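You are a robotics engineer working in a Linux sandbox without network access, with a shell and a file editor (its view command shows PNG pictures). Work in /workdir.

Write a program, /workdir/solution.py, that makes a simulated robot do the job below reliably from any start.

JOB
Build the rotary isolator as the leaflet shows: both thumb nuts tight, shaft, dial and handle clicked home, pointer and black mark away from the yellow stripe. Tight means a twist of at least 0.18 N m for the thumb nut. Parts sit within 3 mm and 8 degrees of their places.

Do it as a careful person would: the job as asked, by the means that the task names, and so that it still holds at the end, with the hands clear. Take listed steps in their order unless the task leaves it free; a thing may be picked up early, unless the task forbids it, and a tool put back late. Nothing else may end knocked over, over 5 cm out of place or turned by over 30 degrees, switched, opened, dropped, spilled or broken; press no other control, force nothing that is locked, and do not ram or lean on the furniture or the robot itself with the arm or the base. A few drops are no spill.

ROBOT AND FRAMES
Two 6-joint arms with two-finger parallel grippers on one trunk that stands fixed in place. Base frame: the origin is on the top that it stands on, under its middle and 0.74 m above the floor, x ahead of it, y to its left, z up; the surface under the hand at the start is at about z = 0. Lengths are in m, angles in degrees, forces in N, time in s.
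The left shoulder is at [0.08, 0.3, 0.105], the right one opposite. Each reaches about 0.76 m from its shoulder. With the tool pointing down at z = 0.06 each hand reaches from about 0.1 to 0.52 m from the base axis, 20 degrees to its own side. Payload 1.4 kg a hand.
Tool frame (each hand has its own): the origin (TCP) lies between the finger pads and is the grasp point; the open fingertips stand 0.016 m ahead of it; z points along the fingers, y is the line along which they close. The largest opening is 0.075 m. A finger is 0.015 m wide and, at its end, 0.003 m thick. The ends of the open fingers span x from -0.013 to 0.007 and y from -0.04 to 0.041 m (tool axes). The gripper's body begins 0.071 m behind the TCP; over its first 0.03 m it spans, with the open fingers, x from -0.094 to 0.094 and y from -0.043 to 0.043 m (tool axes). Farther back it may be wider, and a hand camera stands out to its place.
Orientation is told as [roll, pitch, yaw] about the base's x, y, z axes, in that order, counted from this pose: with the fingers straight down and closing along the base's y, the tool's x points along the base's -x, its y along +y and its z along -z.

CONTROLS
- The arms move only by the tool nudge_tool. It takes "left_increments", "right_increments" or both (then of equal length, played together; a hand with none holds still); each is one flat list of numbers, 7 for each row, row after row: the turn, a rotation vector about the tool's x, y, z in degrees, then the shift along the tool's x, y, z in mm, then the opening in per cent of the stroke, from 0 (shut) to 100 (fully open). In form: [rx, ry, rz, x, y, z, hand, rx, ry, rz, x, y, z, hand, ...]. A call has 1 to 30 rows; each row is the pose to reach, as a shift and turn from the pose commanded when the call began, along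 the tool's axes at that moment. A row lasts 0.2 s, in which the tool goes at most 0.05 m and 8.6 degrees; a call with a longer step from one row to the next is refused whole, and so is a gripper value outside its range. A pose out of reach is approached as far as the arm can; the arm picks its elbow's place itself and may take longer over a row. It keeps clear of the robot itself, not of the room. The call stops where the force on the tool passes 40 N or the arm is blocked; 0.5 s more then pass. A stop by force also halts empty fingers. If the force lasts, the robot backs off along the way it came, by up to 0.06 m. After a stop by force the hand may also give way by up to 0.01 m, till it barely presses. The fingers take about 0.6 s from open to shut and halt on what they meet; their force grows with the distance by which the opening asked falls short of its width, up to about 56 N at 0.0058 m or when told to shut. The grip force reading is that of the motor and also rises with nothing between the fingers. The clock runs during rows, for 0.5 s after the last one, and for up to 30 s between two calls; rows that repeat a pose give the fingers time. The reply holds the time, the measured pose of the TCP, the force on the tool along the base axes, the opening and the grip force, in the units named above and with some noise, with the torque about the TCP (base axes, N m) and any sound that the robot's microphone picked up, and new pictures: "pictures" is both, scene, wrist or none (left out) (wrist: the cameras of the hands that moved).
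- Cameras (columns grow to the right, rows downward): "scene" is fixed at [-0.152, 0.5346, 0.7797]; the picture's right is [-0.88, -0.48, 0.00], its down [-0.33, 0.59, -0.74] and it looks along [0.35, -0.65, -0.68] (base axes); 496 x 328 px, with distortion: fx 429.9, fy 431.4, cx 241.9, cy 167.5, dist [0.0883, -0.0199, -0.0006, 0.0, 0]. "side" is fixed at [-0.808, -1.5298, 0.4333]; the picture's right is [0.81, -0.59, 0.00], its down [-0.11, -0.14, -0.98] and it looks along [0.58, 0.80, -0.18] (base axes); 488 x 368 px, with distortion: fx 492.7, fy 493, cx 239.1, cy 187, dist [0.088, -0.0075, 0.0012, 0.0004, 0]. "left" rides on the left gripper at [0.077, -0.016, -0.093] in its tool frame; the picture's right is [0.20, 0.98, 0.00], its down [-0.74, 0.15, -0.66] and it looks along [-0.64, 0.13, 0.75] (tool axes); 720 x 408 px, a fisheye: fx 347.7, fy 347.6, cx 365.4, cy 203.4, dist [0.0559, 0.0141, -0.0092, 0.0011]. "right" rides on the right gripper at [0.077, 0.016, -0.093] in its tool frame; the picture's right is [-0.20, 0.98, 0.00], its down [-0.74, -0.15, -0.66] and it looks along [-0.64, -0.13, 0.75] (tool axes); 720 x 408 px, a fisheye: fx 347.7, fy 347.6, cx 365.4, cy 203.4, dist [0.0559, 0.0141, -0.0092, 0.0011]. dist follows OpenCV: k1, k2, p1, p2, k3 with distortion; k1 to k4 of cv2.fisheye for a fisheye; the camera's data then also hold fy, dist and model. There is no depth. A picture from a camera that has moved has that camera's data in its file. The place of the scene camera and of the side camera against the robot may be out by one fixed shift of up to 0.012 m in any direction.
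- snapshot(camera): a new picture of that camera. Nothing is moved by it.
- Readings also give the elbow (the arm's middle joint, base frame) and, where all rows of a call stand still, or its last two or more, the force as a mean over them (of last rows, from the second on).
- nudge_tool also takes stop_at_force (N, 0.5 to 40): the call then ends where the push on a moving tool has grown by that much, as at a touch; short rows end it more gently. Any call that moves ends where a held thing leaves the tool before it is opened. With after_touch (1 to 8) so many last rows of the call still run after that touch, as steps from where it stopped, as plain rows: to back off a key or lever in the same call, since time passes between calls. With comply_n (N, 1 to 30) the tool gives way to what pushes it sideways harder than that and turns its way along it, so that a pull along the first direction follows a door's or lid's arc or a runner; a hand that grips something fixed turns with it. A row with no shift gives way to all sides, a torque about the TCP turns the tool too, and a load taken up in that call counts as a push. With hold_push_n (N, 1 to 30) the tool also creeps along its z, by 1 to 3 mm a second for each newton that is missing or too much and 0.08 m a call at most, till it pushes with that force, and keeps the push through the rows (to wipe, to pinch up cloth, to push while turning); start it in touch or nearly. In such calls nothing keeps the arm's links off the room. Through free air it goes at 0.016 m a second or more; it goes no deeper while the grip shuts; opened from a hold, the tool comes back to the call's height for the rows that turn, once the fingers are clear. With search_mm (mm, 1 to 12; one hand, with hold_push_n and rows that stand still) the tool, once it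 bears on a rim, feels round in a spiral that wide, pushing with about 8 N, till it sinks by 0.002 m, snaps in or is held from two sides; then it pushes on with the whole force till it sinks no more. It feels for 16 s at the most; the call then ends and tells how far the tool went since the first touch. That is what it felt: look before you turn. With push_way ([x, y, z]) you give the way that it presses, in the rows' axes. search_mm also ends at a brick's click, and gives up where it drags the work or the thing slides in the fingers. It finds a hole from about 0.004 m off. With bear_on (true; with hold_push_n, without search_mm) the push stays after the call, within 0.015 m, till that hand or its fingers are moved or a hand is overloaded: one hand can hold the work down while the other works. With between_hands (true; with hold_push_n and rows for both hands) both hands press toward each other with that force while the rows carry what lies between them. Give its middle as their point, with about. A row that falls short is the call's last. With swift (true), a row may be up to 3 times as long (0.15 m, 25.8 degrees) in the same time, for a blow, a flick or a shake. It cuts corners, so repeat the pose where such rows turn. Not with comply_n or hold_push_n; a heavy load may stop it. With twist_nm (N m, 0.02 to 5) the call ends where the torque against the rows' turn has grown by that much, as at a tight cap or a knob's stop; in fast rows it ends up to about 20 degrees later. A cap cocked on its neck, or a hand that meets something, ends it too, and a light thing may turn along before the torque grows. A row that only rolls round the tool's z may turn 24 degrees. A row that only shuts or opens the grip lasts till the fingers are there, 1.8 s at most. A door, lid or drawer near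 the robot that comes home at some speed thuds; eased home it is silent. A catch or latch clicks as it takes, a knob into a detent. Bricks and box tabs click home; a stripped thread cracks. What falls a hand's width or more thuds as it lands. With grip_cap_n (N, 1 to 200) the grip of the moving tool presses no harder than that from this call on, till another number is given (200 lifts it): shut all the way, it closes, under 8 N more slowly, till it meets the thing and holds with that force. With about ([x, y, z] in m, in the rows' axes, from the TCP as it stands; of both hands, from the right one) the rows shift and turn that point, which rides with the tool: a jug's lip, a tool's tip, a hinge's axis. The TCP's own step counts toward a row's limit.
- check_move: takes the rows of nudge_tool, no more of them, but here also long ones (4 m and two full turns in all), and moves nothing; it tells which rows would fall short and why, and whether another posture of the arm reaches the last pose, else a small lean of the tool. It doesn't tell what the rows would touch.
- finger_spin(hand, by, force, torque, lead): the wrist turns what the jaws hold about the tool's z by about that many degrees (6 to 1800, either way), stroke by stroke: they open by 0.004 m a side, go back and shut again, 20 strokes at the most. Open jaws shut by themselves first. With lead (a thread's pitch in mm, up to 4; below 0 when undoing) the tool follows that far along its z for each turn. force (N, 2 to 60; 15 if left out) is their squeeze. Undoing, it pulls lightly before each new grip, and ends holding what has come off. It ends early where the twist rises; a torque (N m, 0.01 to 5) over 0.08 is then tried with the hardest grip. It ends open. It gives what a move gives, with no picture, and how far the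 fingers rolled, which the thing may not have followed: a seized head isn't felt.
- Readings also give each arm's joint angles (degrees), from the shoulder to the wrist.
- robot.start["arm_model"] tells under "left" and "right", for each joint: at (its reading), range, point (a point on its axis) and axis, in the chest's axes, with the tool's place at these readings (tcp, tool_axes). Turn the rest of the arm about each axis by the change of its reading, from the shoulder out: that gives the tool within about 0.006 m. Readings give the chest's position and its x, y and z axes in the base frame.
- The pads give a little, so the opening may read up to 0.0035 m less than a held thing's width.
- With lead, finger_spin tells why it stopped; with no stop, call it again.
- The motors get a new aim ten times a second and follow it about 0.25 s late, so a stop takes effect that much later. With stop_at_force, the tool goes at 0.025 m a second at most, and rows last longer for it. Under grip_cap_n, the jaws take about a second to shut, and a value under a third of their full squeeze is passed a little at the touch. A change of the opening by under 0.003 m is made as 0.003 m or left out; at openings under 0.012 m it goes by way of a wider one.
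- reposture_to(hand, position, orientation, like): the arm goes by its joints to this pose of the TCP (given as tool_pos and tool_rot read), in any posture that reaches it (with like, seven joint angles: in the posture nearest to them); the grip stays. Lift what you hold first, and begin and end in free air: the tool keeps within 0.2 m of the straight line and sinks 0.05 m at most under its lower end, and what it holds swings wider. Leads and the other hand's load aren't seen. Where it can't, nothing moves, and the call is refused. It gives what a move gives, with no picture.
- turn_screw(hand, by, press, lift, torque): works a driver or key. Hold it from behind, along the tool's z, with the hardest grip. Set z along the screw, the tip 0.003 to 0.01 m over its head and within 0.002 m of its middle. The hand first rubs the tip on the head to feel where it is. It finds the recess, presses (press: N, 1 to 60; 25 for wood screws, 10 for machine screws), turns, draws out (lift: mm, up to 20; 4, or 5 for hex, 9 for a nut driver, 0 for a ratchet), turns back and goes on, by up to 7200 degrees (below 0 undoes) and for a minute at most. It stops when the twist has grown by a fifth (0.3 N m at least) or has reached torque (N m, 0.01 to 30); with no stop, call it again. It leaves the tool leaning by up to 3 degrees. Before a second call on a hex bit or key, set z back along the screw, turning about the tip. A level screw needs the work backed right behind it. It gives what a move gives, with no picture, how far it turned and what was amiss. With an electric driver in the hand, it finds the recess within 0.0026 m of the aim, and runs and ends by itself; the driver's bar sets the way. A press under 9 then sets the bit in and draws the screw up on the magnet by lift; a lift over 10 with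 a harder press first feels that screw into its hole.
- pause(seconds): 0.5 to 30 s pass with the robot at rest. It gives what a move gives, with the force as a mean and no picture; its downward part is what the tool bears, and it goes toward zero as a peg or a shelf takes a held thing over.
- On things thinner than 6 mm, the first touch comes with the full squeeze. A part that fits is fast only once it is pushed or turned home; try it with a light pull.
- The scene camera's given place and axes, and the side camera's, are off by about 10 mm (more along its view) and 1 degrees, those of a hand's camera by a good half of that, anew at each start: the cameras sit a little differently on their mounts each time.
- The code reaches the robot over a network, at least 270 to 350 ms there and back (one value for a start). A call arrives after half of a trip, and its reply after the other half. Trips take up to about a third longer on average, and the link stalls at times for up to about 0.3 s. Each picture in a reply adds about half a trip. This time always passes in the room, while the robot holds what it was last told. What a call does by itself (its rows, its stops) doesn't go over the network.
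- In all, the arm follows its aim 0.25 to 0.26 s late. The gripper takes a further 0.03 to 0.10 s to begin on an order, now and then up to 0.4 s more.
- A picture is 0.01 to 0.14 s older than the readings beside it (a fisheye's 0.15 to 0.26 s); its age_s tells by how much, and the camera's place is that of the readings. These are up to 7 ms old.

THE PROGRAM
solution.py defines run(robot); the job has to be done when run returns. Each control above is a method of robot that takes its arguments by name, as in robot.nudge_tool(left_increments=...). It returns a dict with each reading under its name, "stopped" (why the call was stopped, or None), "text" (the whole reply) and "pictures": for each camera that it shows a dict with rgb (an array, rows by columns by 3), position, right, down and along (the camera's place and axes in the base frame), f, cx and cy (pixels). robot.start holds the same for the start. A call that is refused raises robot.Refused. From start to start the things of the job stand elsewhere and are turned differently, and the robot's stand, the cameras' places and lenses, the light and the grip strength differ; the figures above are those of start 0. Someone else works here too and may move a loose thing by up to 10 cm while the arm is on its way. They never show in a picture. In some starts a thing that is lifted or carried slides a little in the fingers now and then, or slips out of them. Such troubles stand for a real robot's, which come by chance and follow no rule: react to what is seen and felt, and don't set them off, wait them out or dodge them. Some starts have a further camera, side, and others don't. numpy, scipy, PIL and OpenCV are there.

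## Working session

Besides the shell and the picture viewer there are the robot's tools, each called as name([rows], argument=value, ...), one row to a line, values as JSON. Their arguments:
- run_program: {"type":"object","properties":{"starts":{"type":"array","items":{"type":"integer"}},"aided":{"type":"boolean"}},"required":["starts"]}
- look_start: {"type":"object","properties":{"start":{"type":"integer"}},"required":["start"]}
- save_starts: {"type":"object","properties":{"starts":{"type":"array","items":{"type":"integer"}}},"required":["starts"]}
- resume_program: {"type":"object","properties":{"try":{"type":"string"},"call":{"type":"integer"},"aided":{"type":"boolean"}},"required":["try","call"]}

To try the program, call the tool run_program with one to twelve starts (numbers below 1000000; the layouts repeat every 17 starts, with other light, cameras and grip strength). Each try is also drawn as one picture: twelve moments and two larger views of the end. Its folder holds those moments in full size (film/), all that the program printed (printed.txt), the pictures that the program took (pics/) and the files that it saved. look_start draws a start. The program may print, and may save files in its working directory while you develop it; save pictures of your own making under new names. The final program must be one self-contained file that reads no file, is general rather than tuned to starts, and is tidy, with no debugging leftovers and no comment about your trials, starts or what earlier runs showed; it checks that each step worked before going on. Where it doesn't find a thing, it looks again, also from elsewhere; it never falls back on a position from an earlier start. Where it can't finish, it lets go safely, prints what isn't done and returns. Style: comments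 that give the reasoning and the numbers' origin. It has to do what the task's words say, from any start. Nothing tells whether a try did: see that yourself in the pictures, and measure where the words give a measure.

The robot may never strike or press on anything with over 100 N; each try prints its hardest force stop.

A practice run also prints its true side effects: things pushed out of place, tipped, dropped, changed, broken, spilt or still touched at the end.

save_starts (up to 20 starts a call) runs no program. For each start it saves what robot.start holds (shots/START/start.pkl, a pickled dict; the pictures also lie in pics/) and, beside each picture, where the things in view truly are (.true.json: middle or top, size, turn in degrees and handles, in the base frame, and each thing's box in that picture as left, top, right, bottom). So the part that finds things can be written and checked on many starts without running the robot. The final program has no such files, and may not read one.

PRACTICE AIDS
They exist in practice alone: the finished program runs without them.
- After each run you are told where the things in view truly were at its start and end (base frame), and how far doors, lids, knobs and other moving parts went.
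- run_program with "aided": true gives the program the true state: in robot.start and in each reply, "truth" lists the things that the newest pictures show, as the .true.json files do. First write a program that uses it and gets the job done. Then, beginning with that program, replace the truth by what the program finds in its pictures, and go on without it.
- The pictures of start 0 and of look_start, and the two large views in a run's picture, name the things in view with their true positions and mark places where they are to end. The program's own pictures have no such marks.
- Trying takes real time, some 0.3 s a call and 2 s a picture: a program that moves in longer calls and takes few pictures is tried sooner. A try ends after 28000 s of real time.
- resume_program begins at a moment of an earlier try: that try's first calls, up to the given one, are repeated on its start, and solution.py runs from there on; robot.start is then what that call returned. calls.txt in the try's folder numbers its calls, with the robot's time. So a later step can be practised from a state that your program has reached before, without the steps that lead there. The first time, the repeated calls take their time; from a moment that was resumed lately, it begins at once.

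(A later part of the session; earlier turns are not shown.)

```bash
cd /workdir; cat dev/src/e_world.py
```

```text
# --------------------------------------------------------------------------- what is where

class Belief:
    """A Kalman filter over the arms' errors and the things' poses.  The values stay with their
    owners; a pose is corrected by a twist in its own frame."""

    def __init__(self):
        self.covariance, self.slots = np.zeros((0, 0)), {}

    def add(self, owner, name, spread):
        size = len(self.covariance)
        self.slots[owner, name] = np.arange(size, size + len(spread))
        self.covariance = np.pad(self.covariance, (0, len(spread)))
        self.loosen(owner, name, np.diag(spread ** 2))

    def loosen(self, owner, name, more, keep=1.0):
        """Keep this share of what ties a value down, and add to its uncertainty."""
        slots = self.slots[owner, name]
        self.covariance[slots] *= keep
        self.covariance[:, slots] *= keep
        self.covariance[np.ix_(slots, slots)] += more

    def turn(self, owner, name, by):
        """Tell a pose's uncertainty anew after its frame has been turned."""
        slots, change = self.slots[owner, name], adjoint(invert(by))
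        self.covariance[slots] = change @ self.covariance[slots]
        self.covariance[:, slots] = self.covariance[:, slots] @ change.T

    def rates(self, parts):
        """A measurement's dependence on all values, from its dependence on some."""
        out = np.zeros((6, len(self.covariance)))
        for key, block in parts.items():
            out[:, self.slots[key]] = block
        return out

    def spread_of(self, rates):
        return rates @ self.covariance @ rates.T

    def surprise(self, rates, offset, noise):
        return offset @ np.linalg.solve(self.spread_of(rates) + noise, offset)

    def correct(self, rates, offset, noise):
        gain = np.linalg.solve(self.spread_of(rates) + noise, rates @ self.covariance).T
        self.covariance -= gain @ rates @ self.covariance
        self.covariance = (self.covariance + self.covariance.T) / 2
        change = gain @ offset
        for (owner, name), slots in self.slots.items():
            value = getattr(owner, name)
            if value is not None:
                setattr(owner, name, value + change[slots] if value.ndim == 1 else value @ twist(change[slots]))


class Thing:
    """A part or an obstacle.  Its pose counts from its parent: the table (None), the arm that
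    holds it, or the base that it is built onto.  A thing not found has no pose."""

    def __init__(self, kind, shape, at=None):
        self.kind, self.shape, self.pose = kind, shape, at
        self.parent, self.seen, self.misses, self.tried, self.sought = None, 0, 0, [], False
        self.last = np.zeros(3)                 # where it was before it went missing
        self.grade = 1.0                        # of the last fit that was believed

    @property
    def world(self):
        if self.parent is None:
            return self.pose
        return (self.parent.tool if isinstance(self.parent, Arm) else self.parent.world) @ self.pose

    @property
    def middle(self):
        return place(self.world, self.shape.middle[None])[0]


def upright_spread(at, mm, degrees):
    """Covariance of a pose whose spreads are told along the world's axes."""
    axes = np.kron(np.eye(2), at[:3, :3].T)
    return axes @ np.diag(spreads(mm, degrees) ** 2) @ axes.T


def match(sight, expected, covariance, start=None):
    """Fit a shape whose pose is only roughly known.  Its outline is first slid over the picture,
    at each size and turn that the covariance allows and that would move it by some pixels."""
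    start = expected if start is None else start
    points, pixels, _ = sight.outline(start)
    root = np.linalg.cholesky(covariance)
    moves = np.stack([sight.rates(start, points, pixels, way) @ root for way in np.eye(2)])
    drift = moves.mean(1, keepdims=True)
    _, warps, ways = np.linalg.svd((moves - drift).reshape(-1, 6) / len(pixels) ** 0.5, full_matrices=False)
    counts = np.minimum(warps[:3] // 1.2, (4, 2, 1))
    reach = 3 + 3 * norm(drift).max()
    tries = []
    for amounts in itertools.product(*(np.arange(-n, n + 1) * 2.4 / (n + 0.5) for n in counts)):
        view = start @ twist(root @ (np.array(amounts) @ ways[:3]))
        was, now = (place(v, sight.shape.points[sight.edges]).mean(0) for v in (start, view))
        tries.append(sight.slide(pose(at=was * norm(now) / norm(was) - now) @ view, reach))
    tries.sort(key=lambda t: -t[0])
    return max((Fit(sight, view, expected, 2 * covariance) for _, view in tries[:2]), key=lambda f: f.merit)


PARTS = ["base", "shaft", "brown deck", "black deck", "grey deck", "end plate", "dial", "handle",
         "cam", "cam", "cam", "bridge", "bridge", "bridge", "nut", "nut"]
# By how much a part may be turned about its upright axis and still be the same.
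PERIOD = {"shaft": np.pi, "cam": np.pi, "bridge": np.pi, "end plate": np.pi, "nut": np.pi / 6}
# Turns that leave a part's outline the same, so that only its marks tell them apart.
LIKE_TURNS = {"base": 2, "brown deck": 2, "black deck": 2, "grey deck": 2, "handle": 2, "dial": 4}
# What a search goes by: a part's main paint, the height of that paint and its narrow width.
PAINT = {"base": ("blue", 6, 90), "shaft": ("white", 5, 20), "brown deck": ("brown", 10, 56),
         "black deck": ("black", 10, 56), "grey deck": ("grey", 10, 56), "end plate": ("white", 6, 56),
         "dial": ("orange", 24, 56), "handle": ("red", 15, 38), "cam": ("white", 8, 19),
         "bridge": ("copper", 6, 10), "nut": ("black", 9, 26)}
GOOD_FIT = 0.55                                 # true fits have a merit of 0.6 to 0.95

CELL = 3.0                                      # the chart of the table
CHART = np.stack(np.meshgrid(np.arange(-200, 800, CELL), np.arange(-850, 700, CELL), [0.0]), -1)[:, :, 0]
FINGER_OUTLINE_OPENING = 70.0


class World:
    """What the hand cameras have found out about the things, the table and the arms."""

    def __init__(self, robot):
        self.arms = [Arm(robot, "right"), Arm(robot, "left")]
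        self.things = [Thing(kind, SHAPES[kind]) for kind in PARTS]
        self.base, self.leaflet = self.things[0], None
        self.belief, self.glimpses, self.fences = Belief(), [], np.zeros((0, 3))
        self.table = np.zeros(CHART.shape[:2], bool)
        for arm in self.arms:
            # Readings are 2 to 6 degrees and some millimetres off, the camera 6 mm and half a degree.
            self.belief.add(arm, "errors", np.r_[[2.5 * DEG] * 6, 0.004, 0.004, 0.012, 0.012, spreads(8, 1.2)])
            self.belief.add(arm, "mount", spreads((4.5, 4.5, 7), 0.45))
            self.belief.add(arm, "rest", spreads(*self.REST))
        for thing in self.things:
            self.belief.add(thing, "pose", spreads(1, 1))

    REST = (1.1, 0.32)                          # mm and degrees that the error model leaves over

    def put(self, thing, parent, at, mm, degrees):
        """Give a thing a new parent and pose, known this well along the parent's axes."""
        thing.parent, thing.pose, thing.misses = parent, at, 0
        self.belief.loosen(thing, "pose", upright_spread(at, mm, degrees), keep=0)

    def found(self):
        return [t for t in self.things if t.pose is not None and not (t.parent is self.base and self.base.pose is None)]

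    def missing(self):
        return [t for t in self.things if t.pose is None]

    # ---- following known things

    def expect(self, arm, thing):
        """A thing's pose in the arm's camera, and how that depends on the filter's values."""
        in_hand = thing.pose if thing.parent is arm else invert(arm.tool) @ thing.world
        view = invert(arm.mount) @ in_hand
        parts = {(thing, "pose"): np.eye(6), (arm, "mount"): -adjoint(invert(view))}
        if thing.parent is not arm:
            parts[arm, "rest"] = -adjoint(invert(in_hand))
            parts[arm, "errors"] = parts[arm, "rest"] @ arm.sensitivity()
        if thing.parent is self.base:
            parts[self.base, "pose"] = adjoint(invert(thing.pose))
        return view, self.belief.rates(parts)

    def cover(self, arm, but=None, grow=0.4):
        """A test of which points of the camera's frame the fingers or other things hide."""
        camera = arm.tool @ arm.mount
        others = [(t.shape, invert(t.world) @ camera) for t in self.found() if t is not but] + [(FIXTURES, camera)]
        if self.leaflet is not None:
            others.append((LEAFLET, invert(self.leaflet) @ camera))

        def hidden(points):
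            out = fingers_hide(arm.mount[:3, 3], place(arm.mount, points), arm.opening, 1.0)
            rays = points / norm(points)[:, None]
            for shape, into in others:
                middle = (shape.middle - into[:3, 3]) @ into[:3, :3]
                near = np.flatnonzero(~out & (middle @ middle - (rays @ middle) ** 2 < (shape.radius + 2) ** 2))
                if len(near):
                    # Ending the sight lines short keeps things that only touch from hiding each other.
                    ends = points[near] - 4 * grow * rays[near]
                    out[near] = shape.hides(into[:3, 3], place(into, ends), grow)
            return out
        return hidden

    def take_in(self, arm, data):
        """Use a new picture: let the arm's leftover error fade with the way moved, learn the
        camera's mount from the fingers, and correct every known thing in view."""
        picture = Picture(data)
        kept = np.exp(-norm(arm.q - arm.q_looked) / 0.8) * 0.99
        bent = 0.3 * max(norm(arm.force - arm.force_looked) - 5, 0)     # the links give 0.3 mm a newton
        arm.rest, arm.q_looked, arm.force_looked = twist(untwist(arm.rest) * kept), arm.q, arm.force
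        self.belief.loosen(arm, "rest", np.diag(spreads(bent, bent / 3) ** 2))
        self.belief.loosen(arm, "rest", np.diag(spreads(*self.REST) ** 2) * (1 - kept ** 2), kept)
        if arm.finger_fits < 2 and arm.opening > FINGER_OUTLINE_OPENING:
            self.find_mount(arm, picture)
        if arm.held is not None:
            self.allow_for_slide(arm, picture)
        self.fits = {}
        for thing in sorted(self.found(), key=lambda t: (t.parent is not arm, -t.shape.radius)):
            if thing.parent is arm or not isinstance(thing.parent, Arm):
                self.follow(arm, picture, thing)
        arm.sure_looks += any(thing is not arm.held for thing in self.fits)
        return picture

    def find_mount(self, arm, picture):
        view = invert(arm.mount)
        rates = self.belief.rates({(arm, "mount"): -adjoint(arm.mount)})
        sight = Sight(picture, FingerOutline(arm.opening), view, lambda p: np.zeros(len(p), bool))
        fit = match(sight, view, self.belief.spread_of(rates))
        self.log("fingers", arm.side, fit)
        if fit.edge_merit > 0.5:
            self.belief.correct(rates, fit.offset, fit.noise)
            arm.finger_fits += 1

    def measure(self, arm, picture, thing):
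        """Fit a thing about where the picture should show it.  Returns the fit and whether a bad
        one would tell that the thing is gone; no fit if too little of the thing is in view."""
        view, rates = self.expect(arm, thing)
        middle = place(view, thing.shape.middle[None])[0]
        if norm(middle) > 520 or middle[2] < 0:
            return None, False
        sight = Sight(picture, thing.shape, view, self.cover(arm, thing))
        if len(sight.edges) < 25 or sight.share < (0.2 if thing.parent or thing is self.base else 0.55):
            return None, False
        doubt = self.belief.spread_of(rates) + np.diag(spreads(0.2, 0.3) ** 2)
        return match(sight, view, doubt), sight.share > 0.6 and np.trace(doubt[:3, :3]) < 12 ** 2

    def follow(self, arm, picture, thing):
        fit, telling = self.measure(arm, picture, thing)
        if fit is None:
            return
        turn = self.better_turn(thing, fit)
        if turn:
            thing.pose = thing.pose @ shift(yaw=turn)
            self.belief.turn(thing, "pose", shift(yaw=turn))
        view, rates = self.expect(arm, thing)
        if turn:
            fit = Fit(fit.sight, fit.view @ shift(yaw=turn), view, 2 * self.belief.spread_of(rates))
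        surprise = self.belief.surprise(rates, fit.offset, fit.noise) if fit.merit else np.inf
        self.log(thing.kind, arm.side, fit, surprise, fit.sight.share if fit.merit else 0)
        # Parts in the fingers or on the base lie in shadow, where edges and marks are fainter.
        good = fit.grade > GOOD_FIT and fit.edge_merit > 0.4 if thing.parent else fit.merit > GOOD_FIT + 0.06 and fit.edge_merit > 0.45
        if good and surprise < 45:
            self.belief.correct(rates, fit.offset, fit.noise)
            self.fits[thing], thing.misses, thing.grade = fit, 0, fit.grade
            thing.seen += 1
        elif telling or thing is arm.held:
            thing.misses += 1

    def allow_for_slide(self, arm, picture):
        """A held part that fits worse than before may have slid down between the pads and
        swivelled.  If it fits clearly better so, it is expected there from now on."""
        thing, was, misses = arm.held, arm.held.pose, arm.held.misses

        def state(bonus=0.0):
            fit = self.measure(arm, picture, thing)[0]
            return bonus + (fit.grade if fit else 0), thing.pose, self.belief.covariance.copy()

        states = [state(bonus=0.05)]
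        if states[0][0] < max(thing.grade - 0.04, GOOD_FIT + 0.07):
            for slide in np.arange(0, min(thing.shape.top, 45), 9):
                self.put(thing, arm, pose(at=-slide * arm.tool[2, :3] * [1, 0, 1]) @ was, (3, 0.5, 3.5), (1.5, 8, 3))
                states.append(state())
            self.log("slides", None, None, [s[0] for s in states])
        (_, thing.pose, self.belief.covariance), thing.misses = max(states, key=lambda s: s[0]), misses

    @staticmethod
    def better_turn(thing, fit):
        """The turn of a loose part, if any, at which its marks fit clearly better."""
        count = LIKE_TURNS.get(thing.kind, 1)
        if thing.parent is not None or count == 1 or fit.edge_merit < 0.45:
            return 0
        merits = []
        for k in range(count):
            view = fit.view @ shift(yaw=k * 2 * np.pi / count)
            sight = Sight(fit.sight.picture, thing.shape, view, fit.sight.hidden)
            edges, _, marks = sight.merits(view, np.zeros((1, 2), int))
            merits.append(edges[0] + marks[0] if sight.shows_marks else np.nan)
        if np.isnan(merits[0]) or np.nanmax(merits) < merits[0] + 0.2:
            return 0
        return np.nanargmax(merits) * 2 * np.pi / count

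    def refind(self, arm, picture, thing, mm, degrees):
        """Try a thing that a picture did not confirm once more, as if it had shifted this far."""
        if thing not in self.fits:
            before = self.belief.covariance.copy()
            self.belief.loosen(thing, "pose", np.diag(spreads(mm, degrees) ** 2))
            self.follow(arm, picture, thing)
            if thing not in self.fits:
                self.belief.covariance = before
        return thing in self.fits

    # ---- finding things

    def charted(self, arm, camera, z=0.0):
        """Pixels of the chart's cells at this height, and which of them the camera has in view."""
        points = place(invert(camera), CHART + [0, 0, z])
        pixels, reach = arm.lens.project(points), norm(points)
        return pixels, arm.lens.shows(pixels) & (reach < 650) & (camera[2, 3] > 0.42 * reach)

    def finger_mask(self, arm):
        mask = np.zeros(arm.lens.size[::-1], np.uint8)
        for corners, side in itertools.product(FINGER.corner_sets, (1, -1)):
            points = place(invert(arm.mount), (corners + [0, arm.opening / 2, 0]) * [1, side, 1])
            cv2.fillConvexPoly(mask, cv2.convexHull(arm.lens.project(points).astype(np.int32)), 1)
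        return cv2.dilate(mask, np.ones((13, 13)))

    def leads(self, arm, picture, kind):
        """Places on the table where a patch of the kind's paint lies, ringed by bare table."""
        paint, height, width = PAINT[kind]
        pixels, shown = self.charted(arm, arm.tool @ arm.mount, height)
        shown &= sample(self.finger_mask(arm), pixels, cv2.INTER_NEAREST) == 0
        likeness = picture.likeness(paint)
        if kind == "base":
            likeness = np.maximum(likeness, 0.6 * picture.likeness("black"))
        patch = cv2.GaussianBlur(sample(likeness.astype(np.float32), pixels) * shown, (0, 0), 0.33 * width / CELL)
        bare = np.where(shown, sample(picture.table.astype(np.float32), pixels), np.float32(0.5))
        size = np.ptp(SHAPES[kind].corners[:, :2], axis=0).max() / CELL
        ring = cv2.GaussianBlur(bare, (0, 0), size)
        merit = patch * np.minimum(ring / 0.55, 1) ** 2
        shown &= norm(CHART - (arm.tool @ arm.mount)[:3, 3]) < 520
        rows, columns = np.nonzero((merit == cv2.dilate(merit, np.ones((int(size), int(size))))) & (merit > 0.2) & shown)
        spots = CHART[rows, columns][np.argsort(-merit[rows, columns])]
        return spots[self.vacant(spots)][:6]

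    def vacant(self, spots):
        """Which spots on the table nothing known stands on."""
        known = [(t.shape, t.world) for t in self.found() if not isinstance(t.parent, Arm)] + [(LEAFLET, self.leaflet)]
        return np.all([np.ones(len(spots))] + [shape.distance(place(invert(at), spots + 3 * UP)) > 6
                                               for shape, at in known if at is not None], axis=0)

    @staticmethod
    def credit(fit):
        """How likely a fit is a part, above 1 for a true one.  Bare table has to show round its
        outline, as it doesn't round a piece of another part or a drawing on the leaflet."""
        if fit.edge_merit < 0.5 or fit.body_merit < 0.42:
            return 0.0
        picture, back = fit.sight.picture, invert(fit.view)
        _, pixels, normals = fit.sight.outline(fit.view)
        beside = np.vstack([pixels + 3.5 * normals, pixels - 3.5 * normals])
        beside = beside[~fit.sight.shape.hides(back[:3, 3], place(back, 2000 * picture.lens.rays(beside)))]
        bare = sample(picture.table.astype(np.float32), beside[None]).mean() if len(beside) else 0.0
        return fit.merit + 0.5 * min(bare, 0.85) - 0.25 * max(0.9 - fit.sight.share, 0)

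    def try_at(self, arm, picture, thing, spot):
        """Best fit of a thing standing about at the spot, at any turn; returns fit and pose."""
        into, hidden = invert(arm.tool @ arm.mount), self.cover(arm, thing)
        period, step = PERIOD.get(thing.kind, 2 * np.pi), 12 * DEG if thing.shape.radius > 35 else 15 * DEG
        reach = (6 + 0.3 * thing.shape.radius) * arm.lens.focal[0] / norm(place(into, spot[None])[0])
        tries = []
        for yaw in np.arange(0, period - 1e-6, step):
            at = shift(*spot[:2], yaw=yaw)
            sight = Sight(picture, thing.shape, into @ at, hidden, most=200)
            if sight.share > 0.6 and len(sight.edges) > 20:
                tries.append((*sight.slide(into @ at, reach), at))
        results = []
        for merit, view, at in sorted(tries, key=lambda t: -t[0])[:3]:
            if merit > 0.3:
                foot = (invert(into) @ view)[:3, 3]
                at[:2, 3] = (foot - (foot - invert(into)[:3, 3]) * foot[2] / (foot[2] - invert(into)[2, 3]))[:2]
                self.put(thing, None, at, (4, 4, 0.15), (0.1, 0.1, 7))
                view, rates = self.expect(arm, thing)
                sight = Sight(picture, thing.shape, view, hidden)
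                if len(sight.edges) > 20:
                    # The lead came from this very picture, so only size and tilt are in doubt.
                    sure = self.belief.spread_of(rates)
                    across = np.c_[np.cross(view[:3, :3].T @ view[:3, 3] / norm(view[:3, 3]), np.eye(3)), np.zeros((3, 3))]
                    sure -= sure @ across.T @ np.linalg.solve(across @ sure @ across.T + 16 * np.eye(3), across @ sure)
                    results.append((match(sight, view, sure), at))
        thing.pose = None
        return max(results, key=lambda r: r[0].merit, default=(None, None))

    def search(self, arm, picture):
        """Look in a picture for the things that are missing.  Where several kinds would fit one
        spot, the likeliest takes it."""
        finds = []
        for kind, thing in {t.kind: t for t in self.missing()}.items():
            for spot in self.leads(arm, picture, kind):
                fit, at = self.try_at(arm, picture, thing, spot)
                if fit is not None:
                    # What is built onto the base hides some of it.
                    allowance = 0.15 * any(t.parent is thing for t in self.things)
                    finds.append((self.credit(fit) + allowance, kind, fit, at))
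                    self.log("new " + kind, arm.side, fit, finds[-1][0], spot=spot)
        for credit, kind, fit, at in sorted(finds, key=lambda find: -find[0]):
            thing = next((t for t in self.missing() if t.kind == kind), None)
            if credit > 1 and thing is not None and self.vacant(at[None, :3, 3])[0]:
                self.put(thing, None, at, (60, 60, 0.15), (0.1, 0.1, 30))
                view, rates = self.expect(arm, thing)
                self.belief.correct(rates, untwist(invert(view) @ fit.expected @ twist(fit.offset)), fit.noise)
                self.fits[thing], thing.seen, thing.sought = fit, 1, False
                if norm(thing.pose[:3, 3] - thing.last) > 15:
                    thing.tried = []

    def glimpse(self, arm, picture, anew=True):
        """Chart a picture's bare table; while the calibration is young, all earlier ones anew."""
        clear = self.finger_mask(arm) == 0
        self.glimpses.append((arm, arm.q, (clear * (1 + picture.table)).astype(np.uint8)))
        if anew:
            self.table, self.viewed = np.zeros((2,) + CHART.shape[:2], bool)
        for arm, q, mask in self.glimpses[0 if anew else -1:]:
            pixels, shown = self.charted(arm, arm.tool_at(q) @ invert(arm.rest) @ arm.mount)
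            state = sample(mask, pixels, cv2.INTER_NEAREST) * shown
            self.viewed |= state > 0
            self.table |= cv2.morphologyEx((state == 2).astype(np.uint8), cv2.MORPH_OPEN, np.ones((9, 9))) > 0
        # The table is convex and the arms stand on it.  Beyond its edges walls and cupboards may
        # rise, so the edges are fences, except those behind the robot.
        hull = ConvexHull(np.vstack([CHART[self.table], [a.shoulder for a in self.arms]])[:, :2])
        self.fences = hull.equations[hull.equations[:, 0] > -0.35]
        self.on_table = (CHART[::2, ::2, :2] @ hull.equations[:, :2].T + hull.equations[:, 2]).max(2) < -15

    def find_leaflet(self):
        """The leaflet is a 420 mm front edge with bare table before it and none behind."""
        covered = (self.viewed & ~self.table)[::2, ::2] & self.on_table
        chart = covered.astype(np.float32) - self.table[::2, ::2]
        x, y = np.meshgrid(*[np.arange(-45, 46) * 2 * CELL] * 2)
        best = (0.0,)
        for yaw in np.arange(-180, 180, 2) * DEG:
            u, v = x * np.cos(yaw) + y * np.sin(yaw), y * np.cos(yaw) - x * np.sin(yaw)
            behind = (np.abs(u) < 210) & (v > 0) & (v < 70)
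            before = (np.abs(u) < 250) & (v < 0) & (v > -40)
            beside = (np.abs(u) > 210) & (np.abs(u) < 260) & (v > 0) & (v < 25)
            template = (behind / behind.sum() - (before | beside) / (before | beside).sum()).astype(np.float32)
            merit = cv2.filter2D(chart, -1, template, borderType=cv2.BORDER_CONSTANT)
            row, column = np.unravel_index(merit.argmax(), merit.shape)
            best = max(best, (merit[row, column], *CHART[2 * row, 2 * column, :2], yaw))
        self.log("leaflet", None, None, best)
        if best[0] > 1.1:                       # 2 is a perfect match, and 1 one side of it
            self.leaflet = shift(best[1], best[2], yaw=best[3])

    def log(self, *a, **k):
        pass
```

```bash
cd /workdir; cat dev/drive.py dev/rec.py dev/lg.sh dev/lg2.sh dev/fk.sh dev/snap.py dev/ed.py; ls runs/036_start32 | head -40
```

```text
"""development driver: optional resume from a checkpoint, optional last step"""
import json, traceback, resource, time, rec
from sol import *
def run(robot):
    cfg = json.load(open('/workdir/dev/cfg.json')); R = rec.Rec(robot); rec.record_snaps(); t0 = time.time()
    job = None
    if cfg.get('raw'):
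        import raw; return getattr(raw, cfg['raw'])(robot)
    try:
        if cfg.get('ck'):
            job = rec.restore(R, '/workdir/runs/' + cfg['ck']); job.__class__ = Job
            for new, old in zip(leaflet_steps(), job.steps): old.__dict__.update({k: v for k, v in new.__dict__.items() if k != 'thing'})
            for t in job.things: t.shape = SHAPES[t.kind]
        else:
            job = Job(R); job.explore(); job.done = 0; rec.checkpoint(job, 'e')
            if job.missing() or job.leaflet is None: print('missing', [t.kind for t in job.missing()], job.leaflet is None)
        if cfg.get('exp'):
            import exps; getattr(exps, cfg['exp'])(job, R)
        else:
            for step in job.steps[job.done:cfg.get('until', 99)]:
                job.carry_out(step); job.done += 1; rec.checkpoint(job, f'{job.done}')
    except Trouble as e: print('STOP', e)
    except Exception: print(traceback.format_exc()[-700:])
    try:
        if job and not cfg.get('exp'): job.wind_up()
    except Exception: print(traceback.format_exc()[-700:])
    R.save(); print('done', getattr(job, 'done', None), 'cpu', round(time.process_time()), 'wall', round(time.time() - t0), 'MB', resource.getrusage(0).ru_maxrss >> 10)
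import cv2, pickle, time, numpy as np, sol
class Rec:
    """records every call"""
    def __init__(s, r): s.r = r; s.start = r.start; s.Refused = r.Refused; s.base_calls = 0; s.log = [('start', {}, r.start)]
    def __getattr__(s, n):
        def f(**kw):
            t = time.time(); o = getattr(s.r, n)(**kw); s.log.append((n, kw, {**o, 'pictures': None, 'wall': (t, time.time())}))
            h = [l for l in o['text'].split('\n') if l.startswith(('heard', 'stopped'))]
            if h: say('CALL', s.base_calls + len(s.log) - 1, o.get('clock'), ' | '.join(h)[:140])
            return o
        return f
    def save(s): pickle.dump(s.log, open('log.pkl', 'wb'))
OUT = [None]
def say(*a):
    if OUT[0] is None: OUT[0] = open('dev.txt', 'w')
    print(*a, file=OUT[0], flush=True)
def brief(t): return ' | '.join(l for l in t.split('\n') if not l.startswith(('left_', 'right_', 'chest', 'clock', 'right joints', 'left joints')))
def log(self, what, side, fit, *a, **k):
    f = lambda v: brief(v) if isinstance(v, str) else np.round(v, 2) if not isinstance(v, (bool, tuple, type(None))) else v
    if fit is None: say(what, side or '', *[f(v) for v in a]); return
    say(f'  {what:14s} {side[0]} m={fit.merit:.2f} e={fit.edge_merit:.2f} b={fit.body_merit:.2f} k={fit.mark_merit:.2f}',
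        (f'n={len(fit.sight.edges)} r={np.linalg.norm(fit.view[:3,3]):.0f}' if fit.merit else ''), *[f(v) for v in a], *[f(v) for v in k.values()])
sol.World.log = log
import os, sys, traceback
np.set_printoptions(linewidth=200, suppress=True, precision=2)
def checkpoint(job, name):
    R = job.robot; job.robot = None
    for a in job.arms: a.robot = None
    fits, job.fits = job.fits, {}
    n = getattr(R, 'base_calls', 0) + len(R.log) - 1
    g, job.glimpses = job.glimpses, []; pickle.dump((n, job), open(f'ck_{name}.pkl', 'wb')); job.glimpses = g; say('CHECKPOINT', name, n)
    job.robot, job.fits = R, fits
    for a in job.arms: a.robot = R
def restore(R, path):
    n, job = pickle.load(open(path, 'rb')); job.robot = R
    if R is not None: R.base_calls = n
    for t in job.things: t.__dict__.setdefault('tried', []); t.__dict__.setdefault('sought', False); t.__dict__.setdefault('grade', 1.0)
    for a in job.arms: a.robot = R; a.heard = ''; a.__dict__.setdefault('sure_looks', 8); a.__dict__.setdefault('force_looked', a.force)
    return job
# ---- state snapshots at each picture
SNAPS = []
ARM_KEYS = 'q errors rest mount opening width q_looked finger_fits'.split()
def state(job):
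    ref = lambda p: None if p is None else ('arm', job.arms.index(p)) if p in job.arms else ('thing', job.things.index(p))
    return dict(things=[(t.pose, ref(t.parent), t.seen, t.misses) for t in job.things], cov=job.belief.covariance.astype(np.float64), leaflet=job.leaflet,
                arms=[({k: getattr(a, k) for k in ARM_KEYS}, ref(a.held)) for a in job.arms])
def set_state(job, s):
    deref = lambda r: None if r is None else (job.arms if r[0] == 'arm' else job.things)[r[1]]
    for t, (p, r, seen, misses) in zip(job.things, s['things']): t.pose, t.parent, t.seen, t.misses, t.shape = p, deref(r), seen, misses, sol.SHAPES[t.kind]
    for a, (d, h) in zip(job.arms, s['arms']): a.__dict__.update(d); a.held = deref(h)
    job.belief.covariance, job.leaflet = s['cov'].copy(), s['leaflet']
def record_snaps():
    take_in = sol.World.take_in
    def f(self, arm, data):
        before = state(self); say(f'PIC {len(SNAPS)} call {self.robot.base_calls + len(self.robot.log) - 1}'); out = take_in(self, arm, data)
        d = dict(data); d['rgb'] = cv2.imencode('.png', data['rgb'])[1]
        with open('snaps.pkl', 'ab') as f: pickle.dump((self.arms.index(arm), d, before, state(self)), f)
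        SNAPS.append(0); return out
    sol.World.take_in = f
#!/bin/bash
# the dev log without the lines about things lying about
grep -vE "^  [a-z ]+ [rl] m=|^PIC|^check|^settle|${2:-^zzz}" /workdir/runs/$1/dev.txt | uniq | cut -c1-150 | tail -${3:-90}
#!/bin/bash
# lg2.sh RUN "from-regex" kinds-regex [lines]: the log from a line on, with the fits of these kinds only
grep -n -m1 -A3000 "$2" /workdir/runs/$1/dev.txt | sed -E 's/^[0-9]+[-:]//' | awk -v k="^  (new )?($3) " '/^check/ {next} /^  / && $0 !~ k {next} {print}' | uniq | cut -c1-${5:-140} | head -${4:-50}
#!/bin/bash
cd /workdir/dev; bash build.sh; export OMP_NUM_THREADS=1 OPENBLAS_NUM_THREADS=1
for r in ${@:-028_start30 028_start31 028_start32 028_start33 028_start34 028_start35 028_start36 027_start20 028_start38 028_start39 028_start40 028_start46 027_start24 027_start25 027_start26 027_start27 027_start28}; do echo $r/ck_e.pkl; done | timeout 570 xargs -P2 -n1 python fake.py 2>&1 | grep -vE '^    |^Traceback' | sed -E 's/(brown|black|grey |bridg|end p|handl|shaft|cam|nut|dial)://g; s#/ck_e.pkl##' | cut -c1-200 | uniq | head -40
"""snap.py RUN i,j,.. [crop x0,y0,x1,y1 (upright)] [scale] [n = no overlay]: pictures with the filter's outlines"""
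import sys, pickle, glob, rec, mont, sol
from sol import *
_c = {}
def snaps(run):
    if run not in _c:
        _c.clear(); out = []; f = open(f'/workdir/runs/{run}/snaps.pkl', 'rb')
        while True:
            try: out.append(pickle.load(f))
            except EOFError: break
        _c[run] = out[0] if isinstance(out[0], list) else out
    return _c[run]
_job = []
def load(run, i, after=True):
    if not _job: _job.append(rec.restore(None, '/workdir/runs/011_start2/ck_1.pkl'))
    job = _job[0]; k, data, b, a = snaps(run)[i]
    if data['rgb'].ndim < 3: data = {**data, 'rgb': cv2.imdecode(data['rgb'], 1)}
    rec.set_state(job, a if after else b); arm = job.arms[k]; arm.lens = Lens(data)
    return job, arm, data
def overlay(job, arm, data, crop, s, draw=True):
    x0, y0, x1, y1 = crop; im = cv2.resize(data['rgb'][::-1, ::-1][y0:y1, x0:x1], None, fx=s, fy=s, interpolation=cv2.INTER_CUBIC)
    class P: lens = arm.lens
    for t in job.found() if draw else []:
        view = job.expect(arm, t)[0]
        if view[2, 3] < 0: continue
        sight = Sight(P, t.shape, view, job.cover(arm, t), most=5000)
        if len(sight.edges):
            for u, v in ((arm.lens.size - 1 - sight.outline(view)[1] - [x0, y0] + .5) * s - .5):
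                cv2.circle(im, (int(u * 8), int(v * 8)), 7, (255, 0, 255) if t.parent is arm else (0, 255, 255) if t.parent else (255, 255, 0), -1, cv2.LINE_AA, 3)
    return im
if __name__ == '__main__':
    a = sys.argv; crop = tuple(map(int, a[3].split(','))) if len(a) > 3 else (0, 0, 720, 408); s = float(a[4]) if len(a) > 4 else 1
    ims = [overlay(*load(a[1], int(i)), crop, s, len(a) < 6) for i in a[2].split(',')]
    mont.grid(ims, max(1, min(len(ims), 1500 // ims[0].shape[1]))); print(len(snaps(a[1])))
def sub(f,pairs):
    s=open('/workdir/dev/src/'+f).read()
    for a,b in pairs:
        assert s.count(a)==1,(f,a,s.count(a))
        s=s.replace(a,b)
    open('/workdir/dev/src/'+f,'w').write(s)
def cut(f,a,b,new):
    s=open('/workdir/dev/src/'+f).read(); i=s.index(a); j=s.index(b,i) if b else len(s)
    open('/workdir/dev/src/'+f,'w').write(s[:i]+new+s[j:])
calls.txt
ck_1.pkl
ck_2.pkl
ck_3.pkl
ck_4.pkl
ck_5.pkl
ck_6.pkl
ck_e.pkl
dev.txt
film
film.png
log.pkl
pics
printed.txt
snaps.pkl
solution.py
```

```bash
cd /workdir; cat runs/036_start32/printed.txt | uniq -c | head -20; grep -n "CHECKPOINT" runs/036_start32/dev.txt | tr '\n' ' '; echo; bash dev/lg2.sh 036_start32 "CHECKPOINT 6" "bridge|base" 75
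```

```text
      1 brown deck: the brown deck is no longer where it was seen
      1 brown deck: the fingers don't get down round the brown deck
     12 bridge: the bridge does not go into its slot
      1 STOP the bridge could not be fitted
      1 done 6 cpu 119 wall 3459 MB 254
210:CHECKPOINT e 29 295:CHECKPOINT 1 59 530:CHECKPOINT 2 171 628:CHECKPOINT 3 201 738:CHECKPOINT 4 231 859:CHECKPOINT 5 293 956:CHECKPOINT 6 320 
CHECKPOINT 6 320
STEP  bridge 0
fetch  bridge ((0.0, 90, 10, 0, 0, 0), np.float64(1.9))
PIC 82 call 322
  base           r m=0.84 e=0.76 b=0.92 k=0.95 n=196 r=422 1.67 0.65
  bridge         r m=0.87 e=0.79 b=0.95 k=0.98 n=146 r=166 6.07 1.0
settle  1.28 [-0.73 -0.85 -1.09  0.21 -0.03 -0.68]
PIC 83 call 325
  base           r m=0.78 e=0.73 b=0.89 k=0.71 n=196 r=412 1.93 0.65
  bridge         r m=0.86 e=0.75 b=0.97 k=0.95 n=132 r=147 10.29 1.0
settle  1.72 [-0.94 -1.3  -1.7   0.16 -0.06 -0.38]
settle  0.91 [ 0.21  0.76  0.77 -0.26  0.04  0.12]
settle  0.91 [-0.69  0.55 -0.22  0.   -0.15 -0.08]
settle  0.52 [ 0.42  0.18  0.53 -0.14  0.04  0.22]
shut  34.7 54.9
PIC 84 call 331
slides  [0.91 0.9 ]
  bridge         r m=0.88 e=0.78 b=0.99 k=0.97 n=101 r=136 13.92 0.69
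  base           r m=0.78 e=0.72 b=0.92 k=0.74 n=196 r=415 1.77 0.65
held  [   2.12   -0.22   20.28 -121.38 -120.51   12.67]
PIC 85 call 334
  bridge         r m=0.90 e=0.84 b=0.97 k=0.93 n=99 r=136 3.17 0.68
  base           r m=0.79 e=0.65 b=0.94 k=0.92 n=166 r=228 3.13 0.58
held  [   2.2    -0.27   20.36 -120.98 -120.2    13.38]
settle  2.03 [-1.51 -1.29 -3.1  -0.05  0.07  0.14]
settle  0.81 [-0.53  0.44  0.3  -0.09 -0.13 -0.05]
PIC 86 call 338
  bridge         r m=0.87 e=0.78 b=0.98 k=0.94 n=104 r=135 3.15 0.71
  base           r m=0.72 e=0.57 b=0.91 k=0.80 n=152 r=182 3.73 0.54
held  [   2.34   -0.24   20.27 -120.77 -119.95   13.83]
settle  2.28 [-2.18 -1.29 -0.73 -0.14  0.34  0.05]
settle  0.75 [-0.22 -0.61  0.    0.05  0.04 -0.43]
settle  2.59 [ 1.88 -0.62 -2.03  0.05  0.04 -0.43]
settle  1.34 [ 1.1  -0.34 -0.41  0.17  0.04 -0.33]
settle  1.4 [ 0.88 -0.34 -1.38  0.17  0.04 -0.33]
settle  0.98 [-0.83  0.44 -0.31 -0.16 -0.15 -0.04]
settle  1.07 [-0.99  0.44 -1.   -0.16 -0.15 -0.04]
settle  0.41 [ 0.09  0.32  0.63  0.02 -0.06 -0.14]
sink  [ 0.21 -0.33  2.49] [-0.4 -0.6  6.3] None
held  [   2.34   -0.24   20.27 -120.77 -119.95   13.83]
PIC 87 call 344
  bridge         r m=0.87 e=0.80 b=0.95 k=0.95 n=68 r=136 0.59 0.47
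  base           r m=0.76 e=0.64 b=0.96 k=0.74 n=130 r=176 0.99 0.46
held  [   2.32   -0.26   20.3  -120.68 -119.88   14.01]
slot  [0.32 0.4  1.13 0.1  0.05 0.33]
settle  3.47 [-2.66  1.56  1.5  -0.3  -0.08  0.24]
settle  0.75 [ 0.09 -0.62 -0.23  0.1   0.31  0.25]
PIC 88 call 347
  bridge         r m=0.88 e=0.79 b=0.98 k=0.94 n=103 r=135 2.06 0.71
  base           r m=0.73 e=0.62 b=0.90 k=0.76 n=150 r=185 4.47 0.53
held  [   2.43   -0.24   20.21 -120.58 -119.73   14.27]
settle  1.32 [-0.53 -1.07 -1.66  0.12  0.53  0.34]
settle  1.77 [ 1.44 -0.83  0.03 -0.02  0.34  0.14]
settle  4.16 [ 3.52 -0.84 -2.01 -0.02  0.34  0.14]
settle  0.89 [ 0.79  0.05 -0.56 -0.12 -0.16  0.14]
settle  1.03 [ 0.56  0.05 -1.54 -0.12 -0.16  0.14]
settle  1.9 [-1.55  1.06  0.1  -0.05 -0.06  0.05]
settle  1.94 [-1.71  1.06 -0.58 -0.05 -0.06  0.05]
settle  2.33 [ 2.11 -0.38 -0.55 -0.03  0.03 -0.34]
settle  2.34 [ 2.04 -0.38 -0.84 -0.03  0.03 -0.34]
settle  0.53 [ 0.39  0.03 -0.35  0.01  0.03 -0.15]
sink  [1.39 0.01 2.15] [-0.3 -0.8  6.6] None
held  [   2.43   -0.24   20.21 -120.58 -119.73   14.27]
PIC 89 call 354
  bridge         r m=0.87 e=0.80 b=0.95 k=0.94 n=69 r=136 0.32 0.47
  base           r m=0.77 e=0.67 b=0.97 k=0.74 n=130 r=176 2.51 0.46
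held  [   2.43   -0.25   20.22 -120.53 -119.69   14.36]
slot  [0.37 0.45 1.1  0.19 0.18 0.19]
settle  2.71 [-1.17  2.15  1.61 -0.04 -0.   -0.13]
settle  1.31 [ 0.45 -1.16 -0.99 -0.22 -0.2  -0.04]
PIC 90 call 357
  bridge         r m=0.88 e=0.81 b=0.98 k=0.93 n=103 r=135 1.43 0.71
  base           r m=0.76 e=0.65 b=0.93 k=0.76 n=142 r=183 1.67 0.5
held  [   2.51   -0.24   20.14 -120.47 -119.59   14.52]
settle  1.47 [ 0.1  -1.12 -2.05 -0.18  0.05 -0.  ]
```

```bash
cd /workdir; cat dev/src/d_picture.py
```

```text
# --------------------------------------------------------------------------- pictures

class Lens:
    """OpenCV's fisheye model of a hand camera."""

    def __init__(self, data):
        self.focal, self.centre = np.array([data["f"], data["fy"]]), np.array([data["cx"], data["cy"]])
        self.k, self.size = np.array(data["dist"]), np.array(data["rgb"].shape[1::-1])

    def stretch(self, angle):
        a2, k = angle * angle, self.k
        return 1 + a2 * (k[0] + a2 * (k[1] + a2 * (k[2] + a2 * k[3])))

    def project(self, points):
        radius = np.hypot(points[..., 0], points[..., 1]) + 1e-9
        angle = np.minimum(np.arctan2(radius, points[..., 2]), 1.5)
        return points[..., :2] * (angle * self.stretch(angle) / radius)[..., None] * self.focal + self.centre

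    def rays(self, pixels):
        flat = (np.asarray(pixels, float) - self.centre) / self.focal
        angle = radius = norm(flat) + 1e-9
        for _ in range(6):
            angle = radius / self.stretch(angle)
        return np.concatenate([flat * (np.sin(angle) / radius)[..., None], np.cos(angle)[..., None]], -1)

    def shows(self, pixels, border=3):
        return ((pixels > border) & (pixels < self.size - 1 - border)).all(-1)


# A colour is the logarithms of red/green, blue/green and brightness, less those of the table
# nearby, which takes out light and colour cast.  Listed are middle and spread of each paint.
COLOURS = {
    "white": ((0.20, 0.15, 0.15), (0.14, 0.14, 0.35)), "grey": ((0.17, 0.18, -0.15), (0.14, 0.14, 0.35)),
    "black": ((0.17, 0.16, -1.00), (0.16, 0.16, 0.45)), "ink": ((0.30, 0.10, -0.70), (0.25, 0.25, 0.80)),
    "brown": ((0.60, -0.10, -0.60), (0.22, 0.22, 0.50)), "red": ((1.15, 0.15, -0.55), (0.50, 0.20, 0.55)),
    "orange": ((0.75, -0.75, -0.30), (0.28, 0.45, 0.55)), "copper": ((0.75, -0.60, -0.40), (0.35, 0.45, 0.70)),
    "blue": ((-0.10, 0.40, -0.25), (0.18, 0.18, 0.45)), "yellow": ((0.35, -0.80, -0.20), (0.20, 0.40, 0.50)),
    "rivet": ((0.25, 0.10, 0.10), (0.20, 0.20, 0.60)), "brass": ((0.40, -0.50, -0.50), (0.30, 0.40, 0.80)),
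}
PAD = 100                                       # pixels round the maps, for shifted look-ups
EDGE_WAYS = 8


def sample(image, pixels, how=cv2.INTER_LINEAR):
    pixels = pixels.astype(np.float32)
    return cv2.remap(image, pixels[..., 0], pixels[..., 1], how, borderMode=cv2.BORDER_REPLICATE)


class Picture:
    """A hand camera's picture with maps of its colours and of its edges by direction."""

    def __init__(self, data):
        self.lens, self.rgb = Lens(data), data["rgb"].astype(np.float32)
        smooth = cv2.GaussianBlur(self.rgb, (0, 0), 0.8)
        logs = np.log(smooth + 12)
        tint, light = logs[..., ::2] - logs[..., 1:2], logs.mean(2)
        # Under any cast the table has some 20 % more green than it has red and blue.
        green = (tint.sum(2) < -0.2) & (np.abs(tint[..., 0] - tint[..., 1]) < 0.45) & (light > 4.3)
        tint -= np.median(tint[green], axis=0) if green.sum() > 500 else -0.2
        self.table = (norm(tint) < 0.11) & (light > 3.9)
        weight = cv2.resize(self.table.astype(np.float32), None, fx=0.125, fy=0.125, interpolation=cv2.INTER_AREA)
        lit = cv2.resize(light * self.table, weight.shape[::-1], interpolation=cv2.INTER_AREA)
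        usual = lit.sum() / (weight.sum() + 1e-6)
        nearby = (cv2.GaussianBlur(lit, (0, 0), 4) + 0.02 * usual) / (cv2.GaussianBlur(weight, (0, 0), 4) + 0.02)
        self.colours = np.dstack([tint, light - cv2.resize(nearby, light.shape[::-1])])
        gx, gy = cv2.Sobel(smooth, -1, 1, 0) / 8, cv2.Sobel(smooth, -1, 0, 1) / 8
        xx, xy, yy = (gx * gx).sum(2), (gx * gy).sum(2), (gy * gy).sum(2)
        self.layers = {}
        ways = np.arange(EDGE_WAYS) * np.pi / EDGE_WAYS
        across = [np.sqrt(np.maximum(c * c * xx + 2 * c * s * xy + s * s * yy, 0))
                  for c, s in zip(np.cos(ways).tolist(), np.sin(ways).tolist())]
        for k in range(EDGE_WAYS):
            sharp = cv2.dilate(np.maximum(across[k] - across[k - EDGE_WAYS // 2], 0), np.ones((2, 2)))
            self.layers[k] = np.pad(sharp / (sharp + 5), PAD, constant_values=0.2)

    def likeness(self, colour):
        """How well each pixel matches a paint, 0 to 1."""
        if colour not in self.layers:
            middle, spread = np.float32(COLOURS[colour])
            off = (((self.colours - middle) / spread) ** 2).sum(2)
            self.layers[colour] = np.pad(~self.table / (1 + (off / 3) ** 2), PAD, constant_values=0.3)
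        return self.layers[colour][PAD:-PAD, PAD:-PAD]

    def look_up(self, keys, pixels, shifts):
        """Mean of the named maps at the pixels, for each shift of them all."""
        width = self.rgb.shape[1] + 2 * PAD
        cells, moves = (pixels.round().astype(int) + PAD) @ [1, width], shifts @ [1, width]
        total = np.zeros(len(shifts))
        for key in np.unique(keys).tolist():
            if key not in self.layers:
                self.likeness(key)
            total += self.layers[key].ravel()[cells[keys == key, None] + moves].sum(0)
        return total / max(len(keys), 1)

    def edges_near(self, pixels, normals, reach):
        """Offset along each normal to the likeliest edge within reach, and its contrast."""
        steps = np.arange(-reach - 1.5, reach + 1.51, 0.5)
        line = pixels[:, None] + steps[:, None] * normals[:, None]
        beside = normals[:, None, ::-1] * [-1, 1]
        profile = sum(sample(self.rgb, line + a * beside, cv2.INTER_CUBIC) for a in (-1.5, -0.5, 0.5, 1.5)) / 4
        slope = norm(profile[:, 3:] + profile[:, 2:-1] - profile[:, 1:-2] - profile[:, :-3]) / 2
        steps = (steps[3:] + steps[:-3]) / 2
        peak = (slope[:, 1:-1] >= slope[:, 2:]) & (slope[:, 1:-1] > slope[:, :-2])
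        merit = peak * np.sqrt(slope[:, 1:-1]) * np.exp(-0.5 * (steps[1:-1] / (0.6 * reach)) ** 2)
        best, row = merit.argmax(1) + 1, np.arange(len(pixels))
        a, b, c = slope[row, best - 1], slope[row, best], slope[row, best + 1]
        found = merit.max(1) > 0
        return found * (steps[best] + 0.25 * (a - c) / np.minimum(a - 2 * b + c, -1e-6)), found * b


class Sight:
    """What a picture should show of a shape that stands at `view` in the camera's frame.
    `hidden` tells which points of that frame other things cover."""

    def __init__(self, picture, shape, view, hidden, most=500):
        self.picture, self.shape, self.view, self.hidden = picture, shape, view, hidden
        eye = invert(view)[:3, 3]
        edges, skin = shape.edges_seen_from(eye), shape.skin_seen_from(eye)
        skin = skin[shape.skin_colours[skin] != "steel"]        # steel mirrors what is round it
        edges = edges[::len(edges) // most + 1]
        skin = skin[shape.marked[skin] | (np.arange(len(skin)) % (2 * len(skin) // most + 1) == 0)]
        points = place(view, np.vstack([shape.points[edges], shape.skin[skin]]))
        clear = picture.lens.shows(picture.lens.project(points))
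        clear[clear] = ~hidden(points[clear])
        self.edges, self.skin = edges[clear[:len(edges)]], skin[clear[len(edges):]]
        self.share, self.shows_marks = len(self.edges) / max(len(edges), 1), shape.marked[self.skin].sum() > 3

    def outline(self, view):
        """Edge points in the camera's frame, their pixels and the edges' normals there."""
        points = place(view, self.shape.points[self.edges])
        pixels = self.picture.lens.project(points)
        way = self.picture.lens.project(points + 0.1 * self.shape.ways[self.edges] @ view[:3, :3].T) - pixels
        return points, pixels, way[:, ::-1] * [1, -1] / (norm(way)[:, None] + 1e-9)

    def merits(self, view, shifts):
        """Agreement of edges, of the body's colour and of the marks, for each shift in pixels."""
        picture, shape, limit = self.picture, self.shape, self.picture.lens.size - 1
        _, pixels, normals = self.outline(view)
        ways = (np.arctan2(normals[:, 1], normals[:, 0]) * EDGE_WAYS / np.pi).round().astype(int) % EDGE_WAYS
        edges = picture.look_up(ways, pixels.clip(0, limit), shifts)
        pixels = picture.lens.project(place(view, shape.skin[self.skin])).clip(0, limit)
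        colours, marked = shape.skin_colours[self.skin], shape.marked[self.skin]
        body = picture.look_up(colours[~marked], pixels[~marked], shifts) if (~marked).sum() > 3 else edges + 0.1
        marks = picture.look_up(colours[marked], pixels[marked], shifts) if self.shows_marks else 0.8 * body
        return edges, body, marks

    def slide(self, view, reach):
        """The best of the views shifted across the picture by up to `reach` pixels, with its merit."""
        best, reach = np.zeros(2, int), min(int(reach), PAD - 5)
        for span, step in ((reach, 3), (2, 1)) if reach > 6 else ((reach, 1),):
            line = np.arange(-(span // step), span // step + 1) * step
            shifts = best + np.stack(np.meshgrid(line, line), -1).reshape(-1, 2)
            edges, body, marks = self.merits(view, shifts)
            merit = 0.5 * edges + 0.35 * body + 0.15 * marks
            best = shifts[merit.argmax()]
        middle = self.outline(view)[1].mean(0)
        a, b = self.picture.lens.rays([middle, middle + best])
        moved = pose(at=(b - a) * norm(place(view, self.shape.points[self.edges]).mean(0))) @ view
        return merit.max(), moved

    def rates(self, view, points, pixels, directions):
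        """Motion of the pixels along these directions for each part of a twist of the shape."""
        project = self.picture.lens.project
        pull = np.stack([((project(points + 0.01 * a) - pixels) * directions).sum(1) / 0.01 for a in view[:3, :3].T], 1)
        return np.c_[pull, np.cross(self.shape.points[self.edges], pull)]


class Fit:
    """A pose fitted to the edges of a picture, from `start`, drawn toward `expected` as the
    covariance says.  `offset` and `noise` are what the edges alone tell, against `expected`."""

    def __init__(self, sight, start, expected, covariance, reaches=(5, 4, 3, 2, 2)):
        view, stiffness = start, np.linalg.inv(covariance)
        self.merit = self.grade = self.edge_merit = self.body_merit = self.mark_merit = 0.0
        for turn, reach in enumerate(reaches):
            if turn in (0, 3):
                sight = Sight(sight.picture, sight.shape, view, sight.hidden)
            if len(sight.edges) < 15:
                return
            points, pixels, normals = sight.outline(view)
            off, contrast = sight.picture.edges_near(pixels, normals, reach)
            rates, lone = sight.rates(view, points, pixels, normals), self.lone(pixels, normals)
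            trust, scale = lone * contrast ** 2 / (contrast ** 2 + 50), max(0.35, reach / 5)
            offset, step = untwist(invert(expected) @ view), np.zeros(6)
            for _ in range(4):
                weight = trust / (1 + ((off - rates @ step) / scale) ** 2) / (2 * scale) ** 2
                information, pull = (rates.T * weight) @ rates, (rates.T * weight) @ off
                step = np.linalg.solve(information + stiffness, pull - stiffness @ offset)
            view = view @ twist(step)
        loose = np.linalg.inv(information + np.diag(spreads(100, 60) ** -2))
        self.view, self.sight, self.expected = view, sight, expected
        self.offset = offset + step + loose @ (pull - information @ step)
        # Errors along one edge go together, and the shapes are true to about 0.1 mm.
        ray = view[:3, :3].T @ view[:3, 3]
        self.noise = 3 * loose + np.diag(spreads(0.08, 0.15) ** 2)
        self.noise[:3, :3] += np.outer(ray, ray) * 0.003 ** 2
        self.edge_merit = (trust * np.exp(-(off - rates @ step) ** 2)).sum() / max(lone.sum(), 1)
        _, self.body_merit, self.mark_merit = (m[0] for m in sight.merits(view, np.zeros((1, 2), int)))
        self.merit = 0.5 * self.edge_merit + 0.3 * self.body_merit + 0.2 * self.mark_merit
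        self.grade = 0.6 * self.edge_merit + 0.4 * self.body_merit     # for parts in shadow, whose marks fade

    @staticmethod
    def lone(pixels, normals):
        """Edge points with no parallel edge so near that the two would blur into one."""
        a, b = cKDTree(pixels).query_pairs(4.0, output_type="ndarray").T
        apart = np.abs(((pixels[a] - pixels[b]) * normals[a]).sum(1))
        beside = np.abs(((pixels[a] - pixels[b]) * normals[b]).sum(1))
        close = (np.abs((normals[a] * normals[b]).sum(1)) > 0.95) & (np.minimum(apart, beside) > 0.7) & (apart < 2.3)
        out = np.ones(len(pixels), bool)
        out[a[close]] = out[b[close]] = False
        return out


class FingerOutline:
    """The edges of the open fingers that their own camera sees, as measured in pictures; they
    stand in for a Shape, to find where the camera sits on the hand."""

    LINES = (((5.1, 0, 16), (5.6, 3, 17.2)), ((5.6, 3, 17.2), (5.8, 7.8, -11)), ((5.8, 7.8, -11), (6, 21.8, -45)),
             ((5.1, 0, 16), (6.3, 3.15, -50)), ((5.1, 0, 16), (-6.7, 0.3, 16)),
             ((-6.7, 0.3, 16), (-28.7, 1, -9)), ((-28.7, 1, -9), (-52.3, 2.8, -35)))

    def __init__(self, opening):
        lines = [(np.array(line) + [0, opening / 2 - 0.3, 0]) * [1, s, 1] for line in self.LINES for s in (1, -1)]
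        rows = [(p, (b - a) / norm(b - a)) for a, b in lines for p in along(a, b, 2.0)]
        self.points, self.ways = map(np.array, zip(*rows))
        self.skin = np.array([(5.7, s * (opening / 2 + 3.5), z) for z in range(-30, 0, 3) for s in (1, -1)])
        self.skin_colours, self.marked = np.full(len(self.skin), "black"), np.zeros(len(self.skin), bool)

    def edges_seen_from(self, eye):
        return np.arange(len(self.points))

    def skin_seen_from(self, eye):
        return np.arange(len(self.skin))
```

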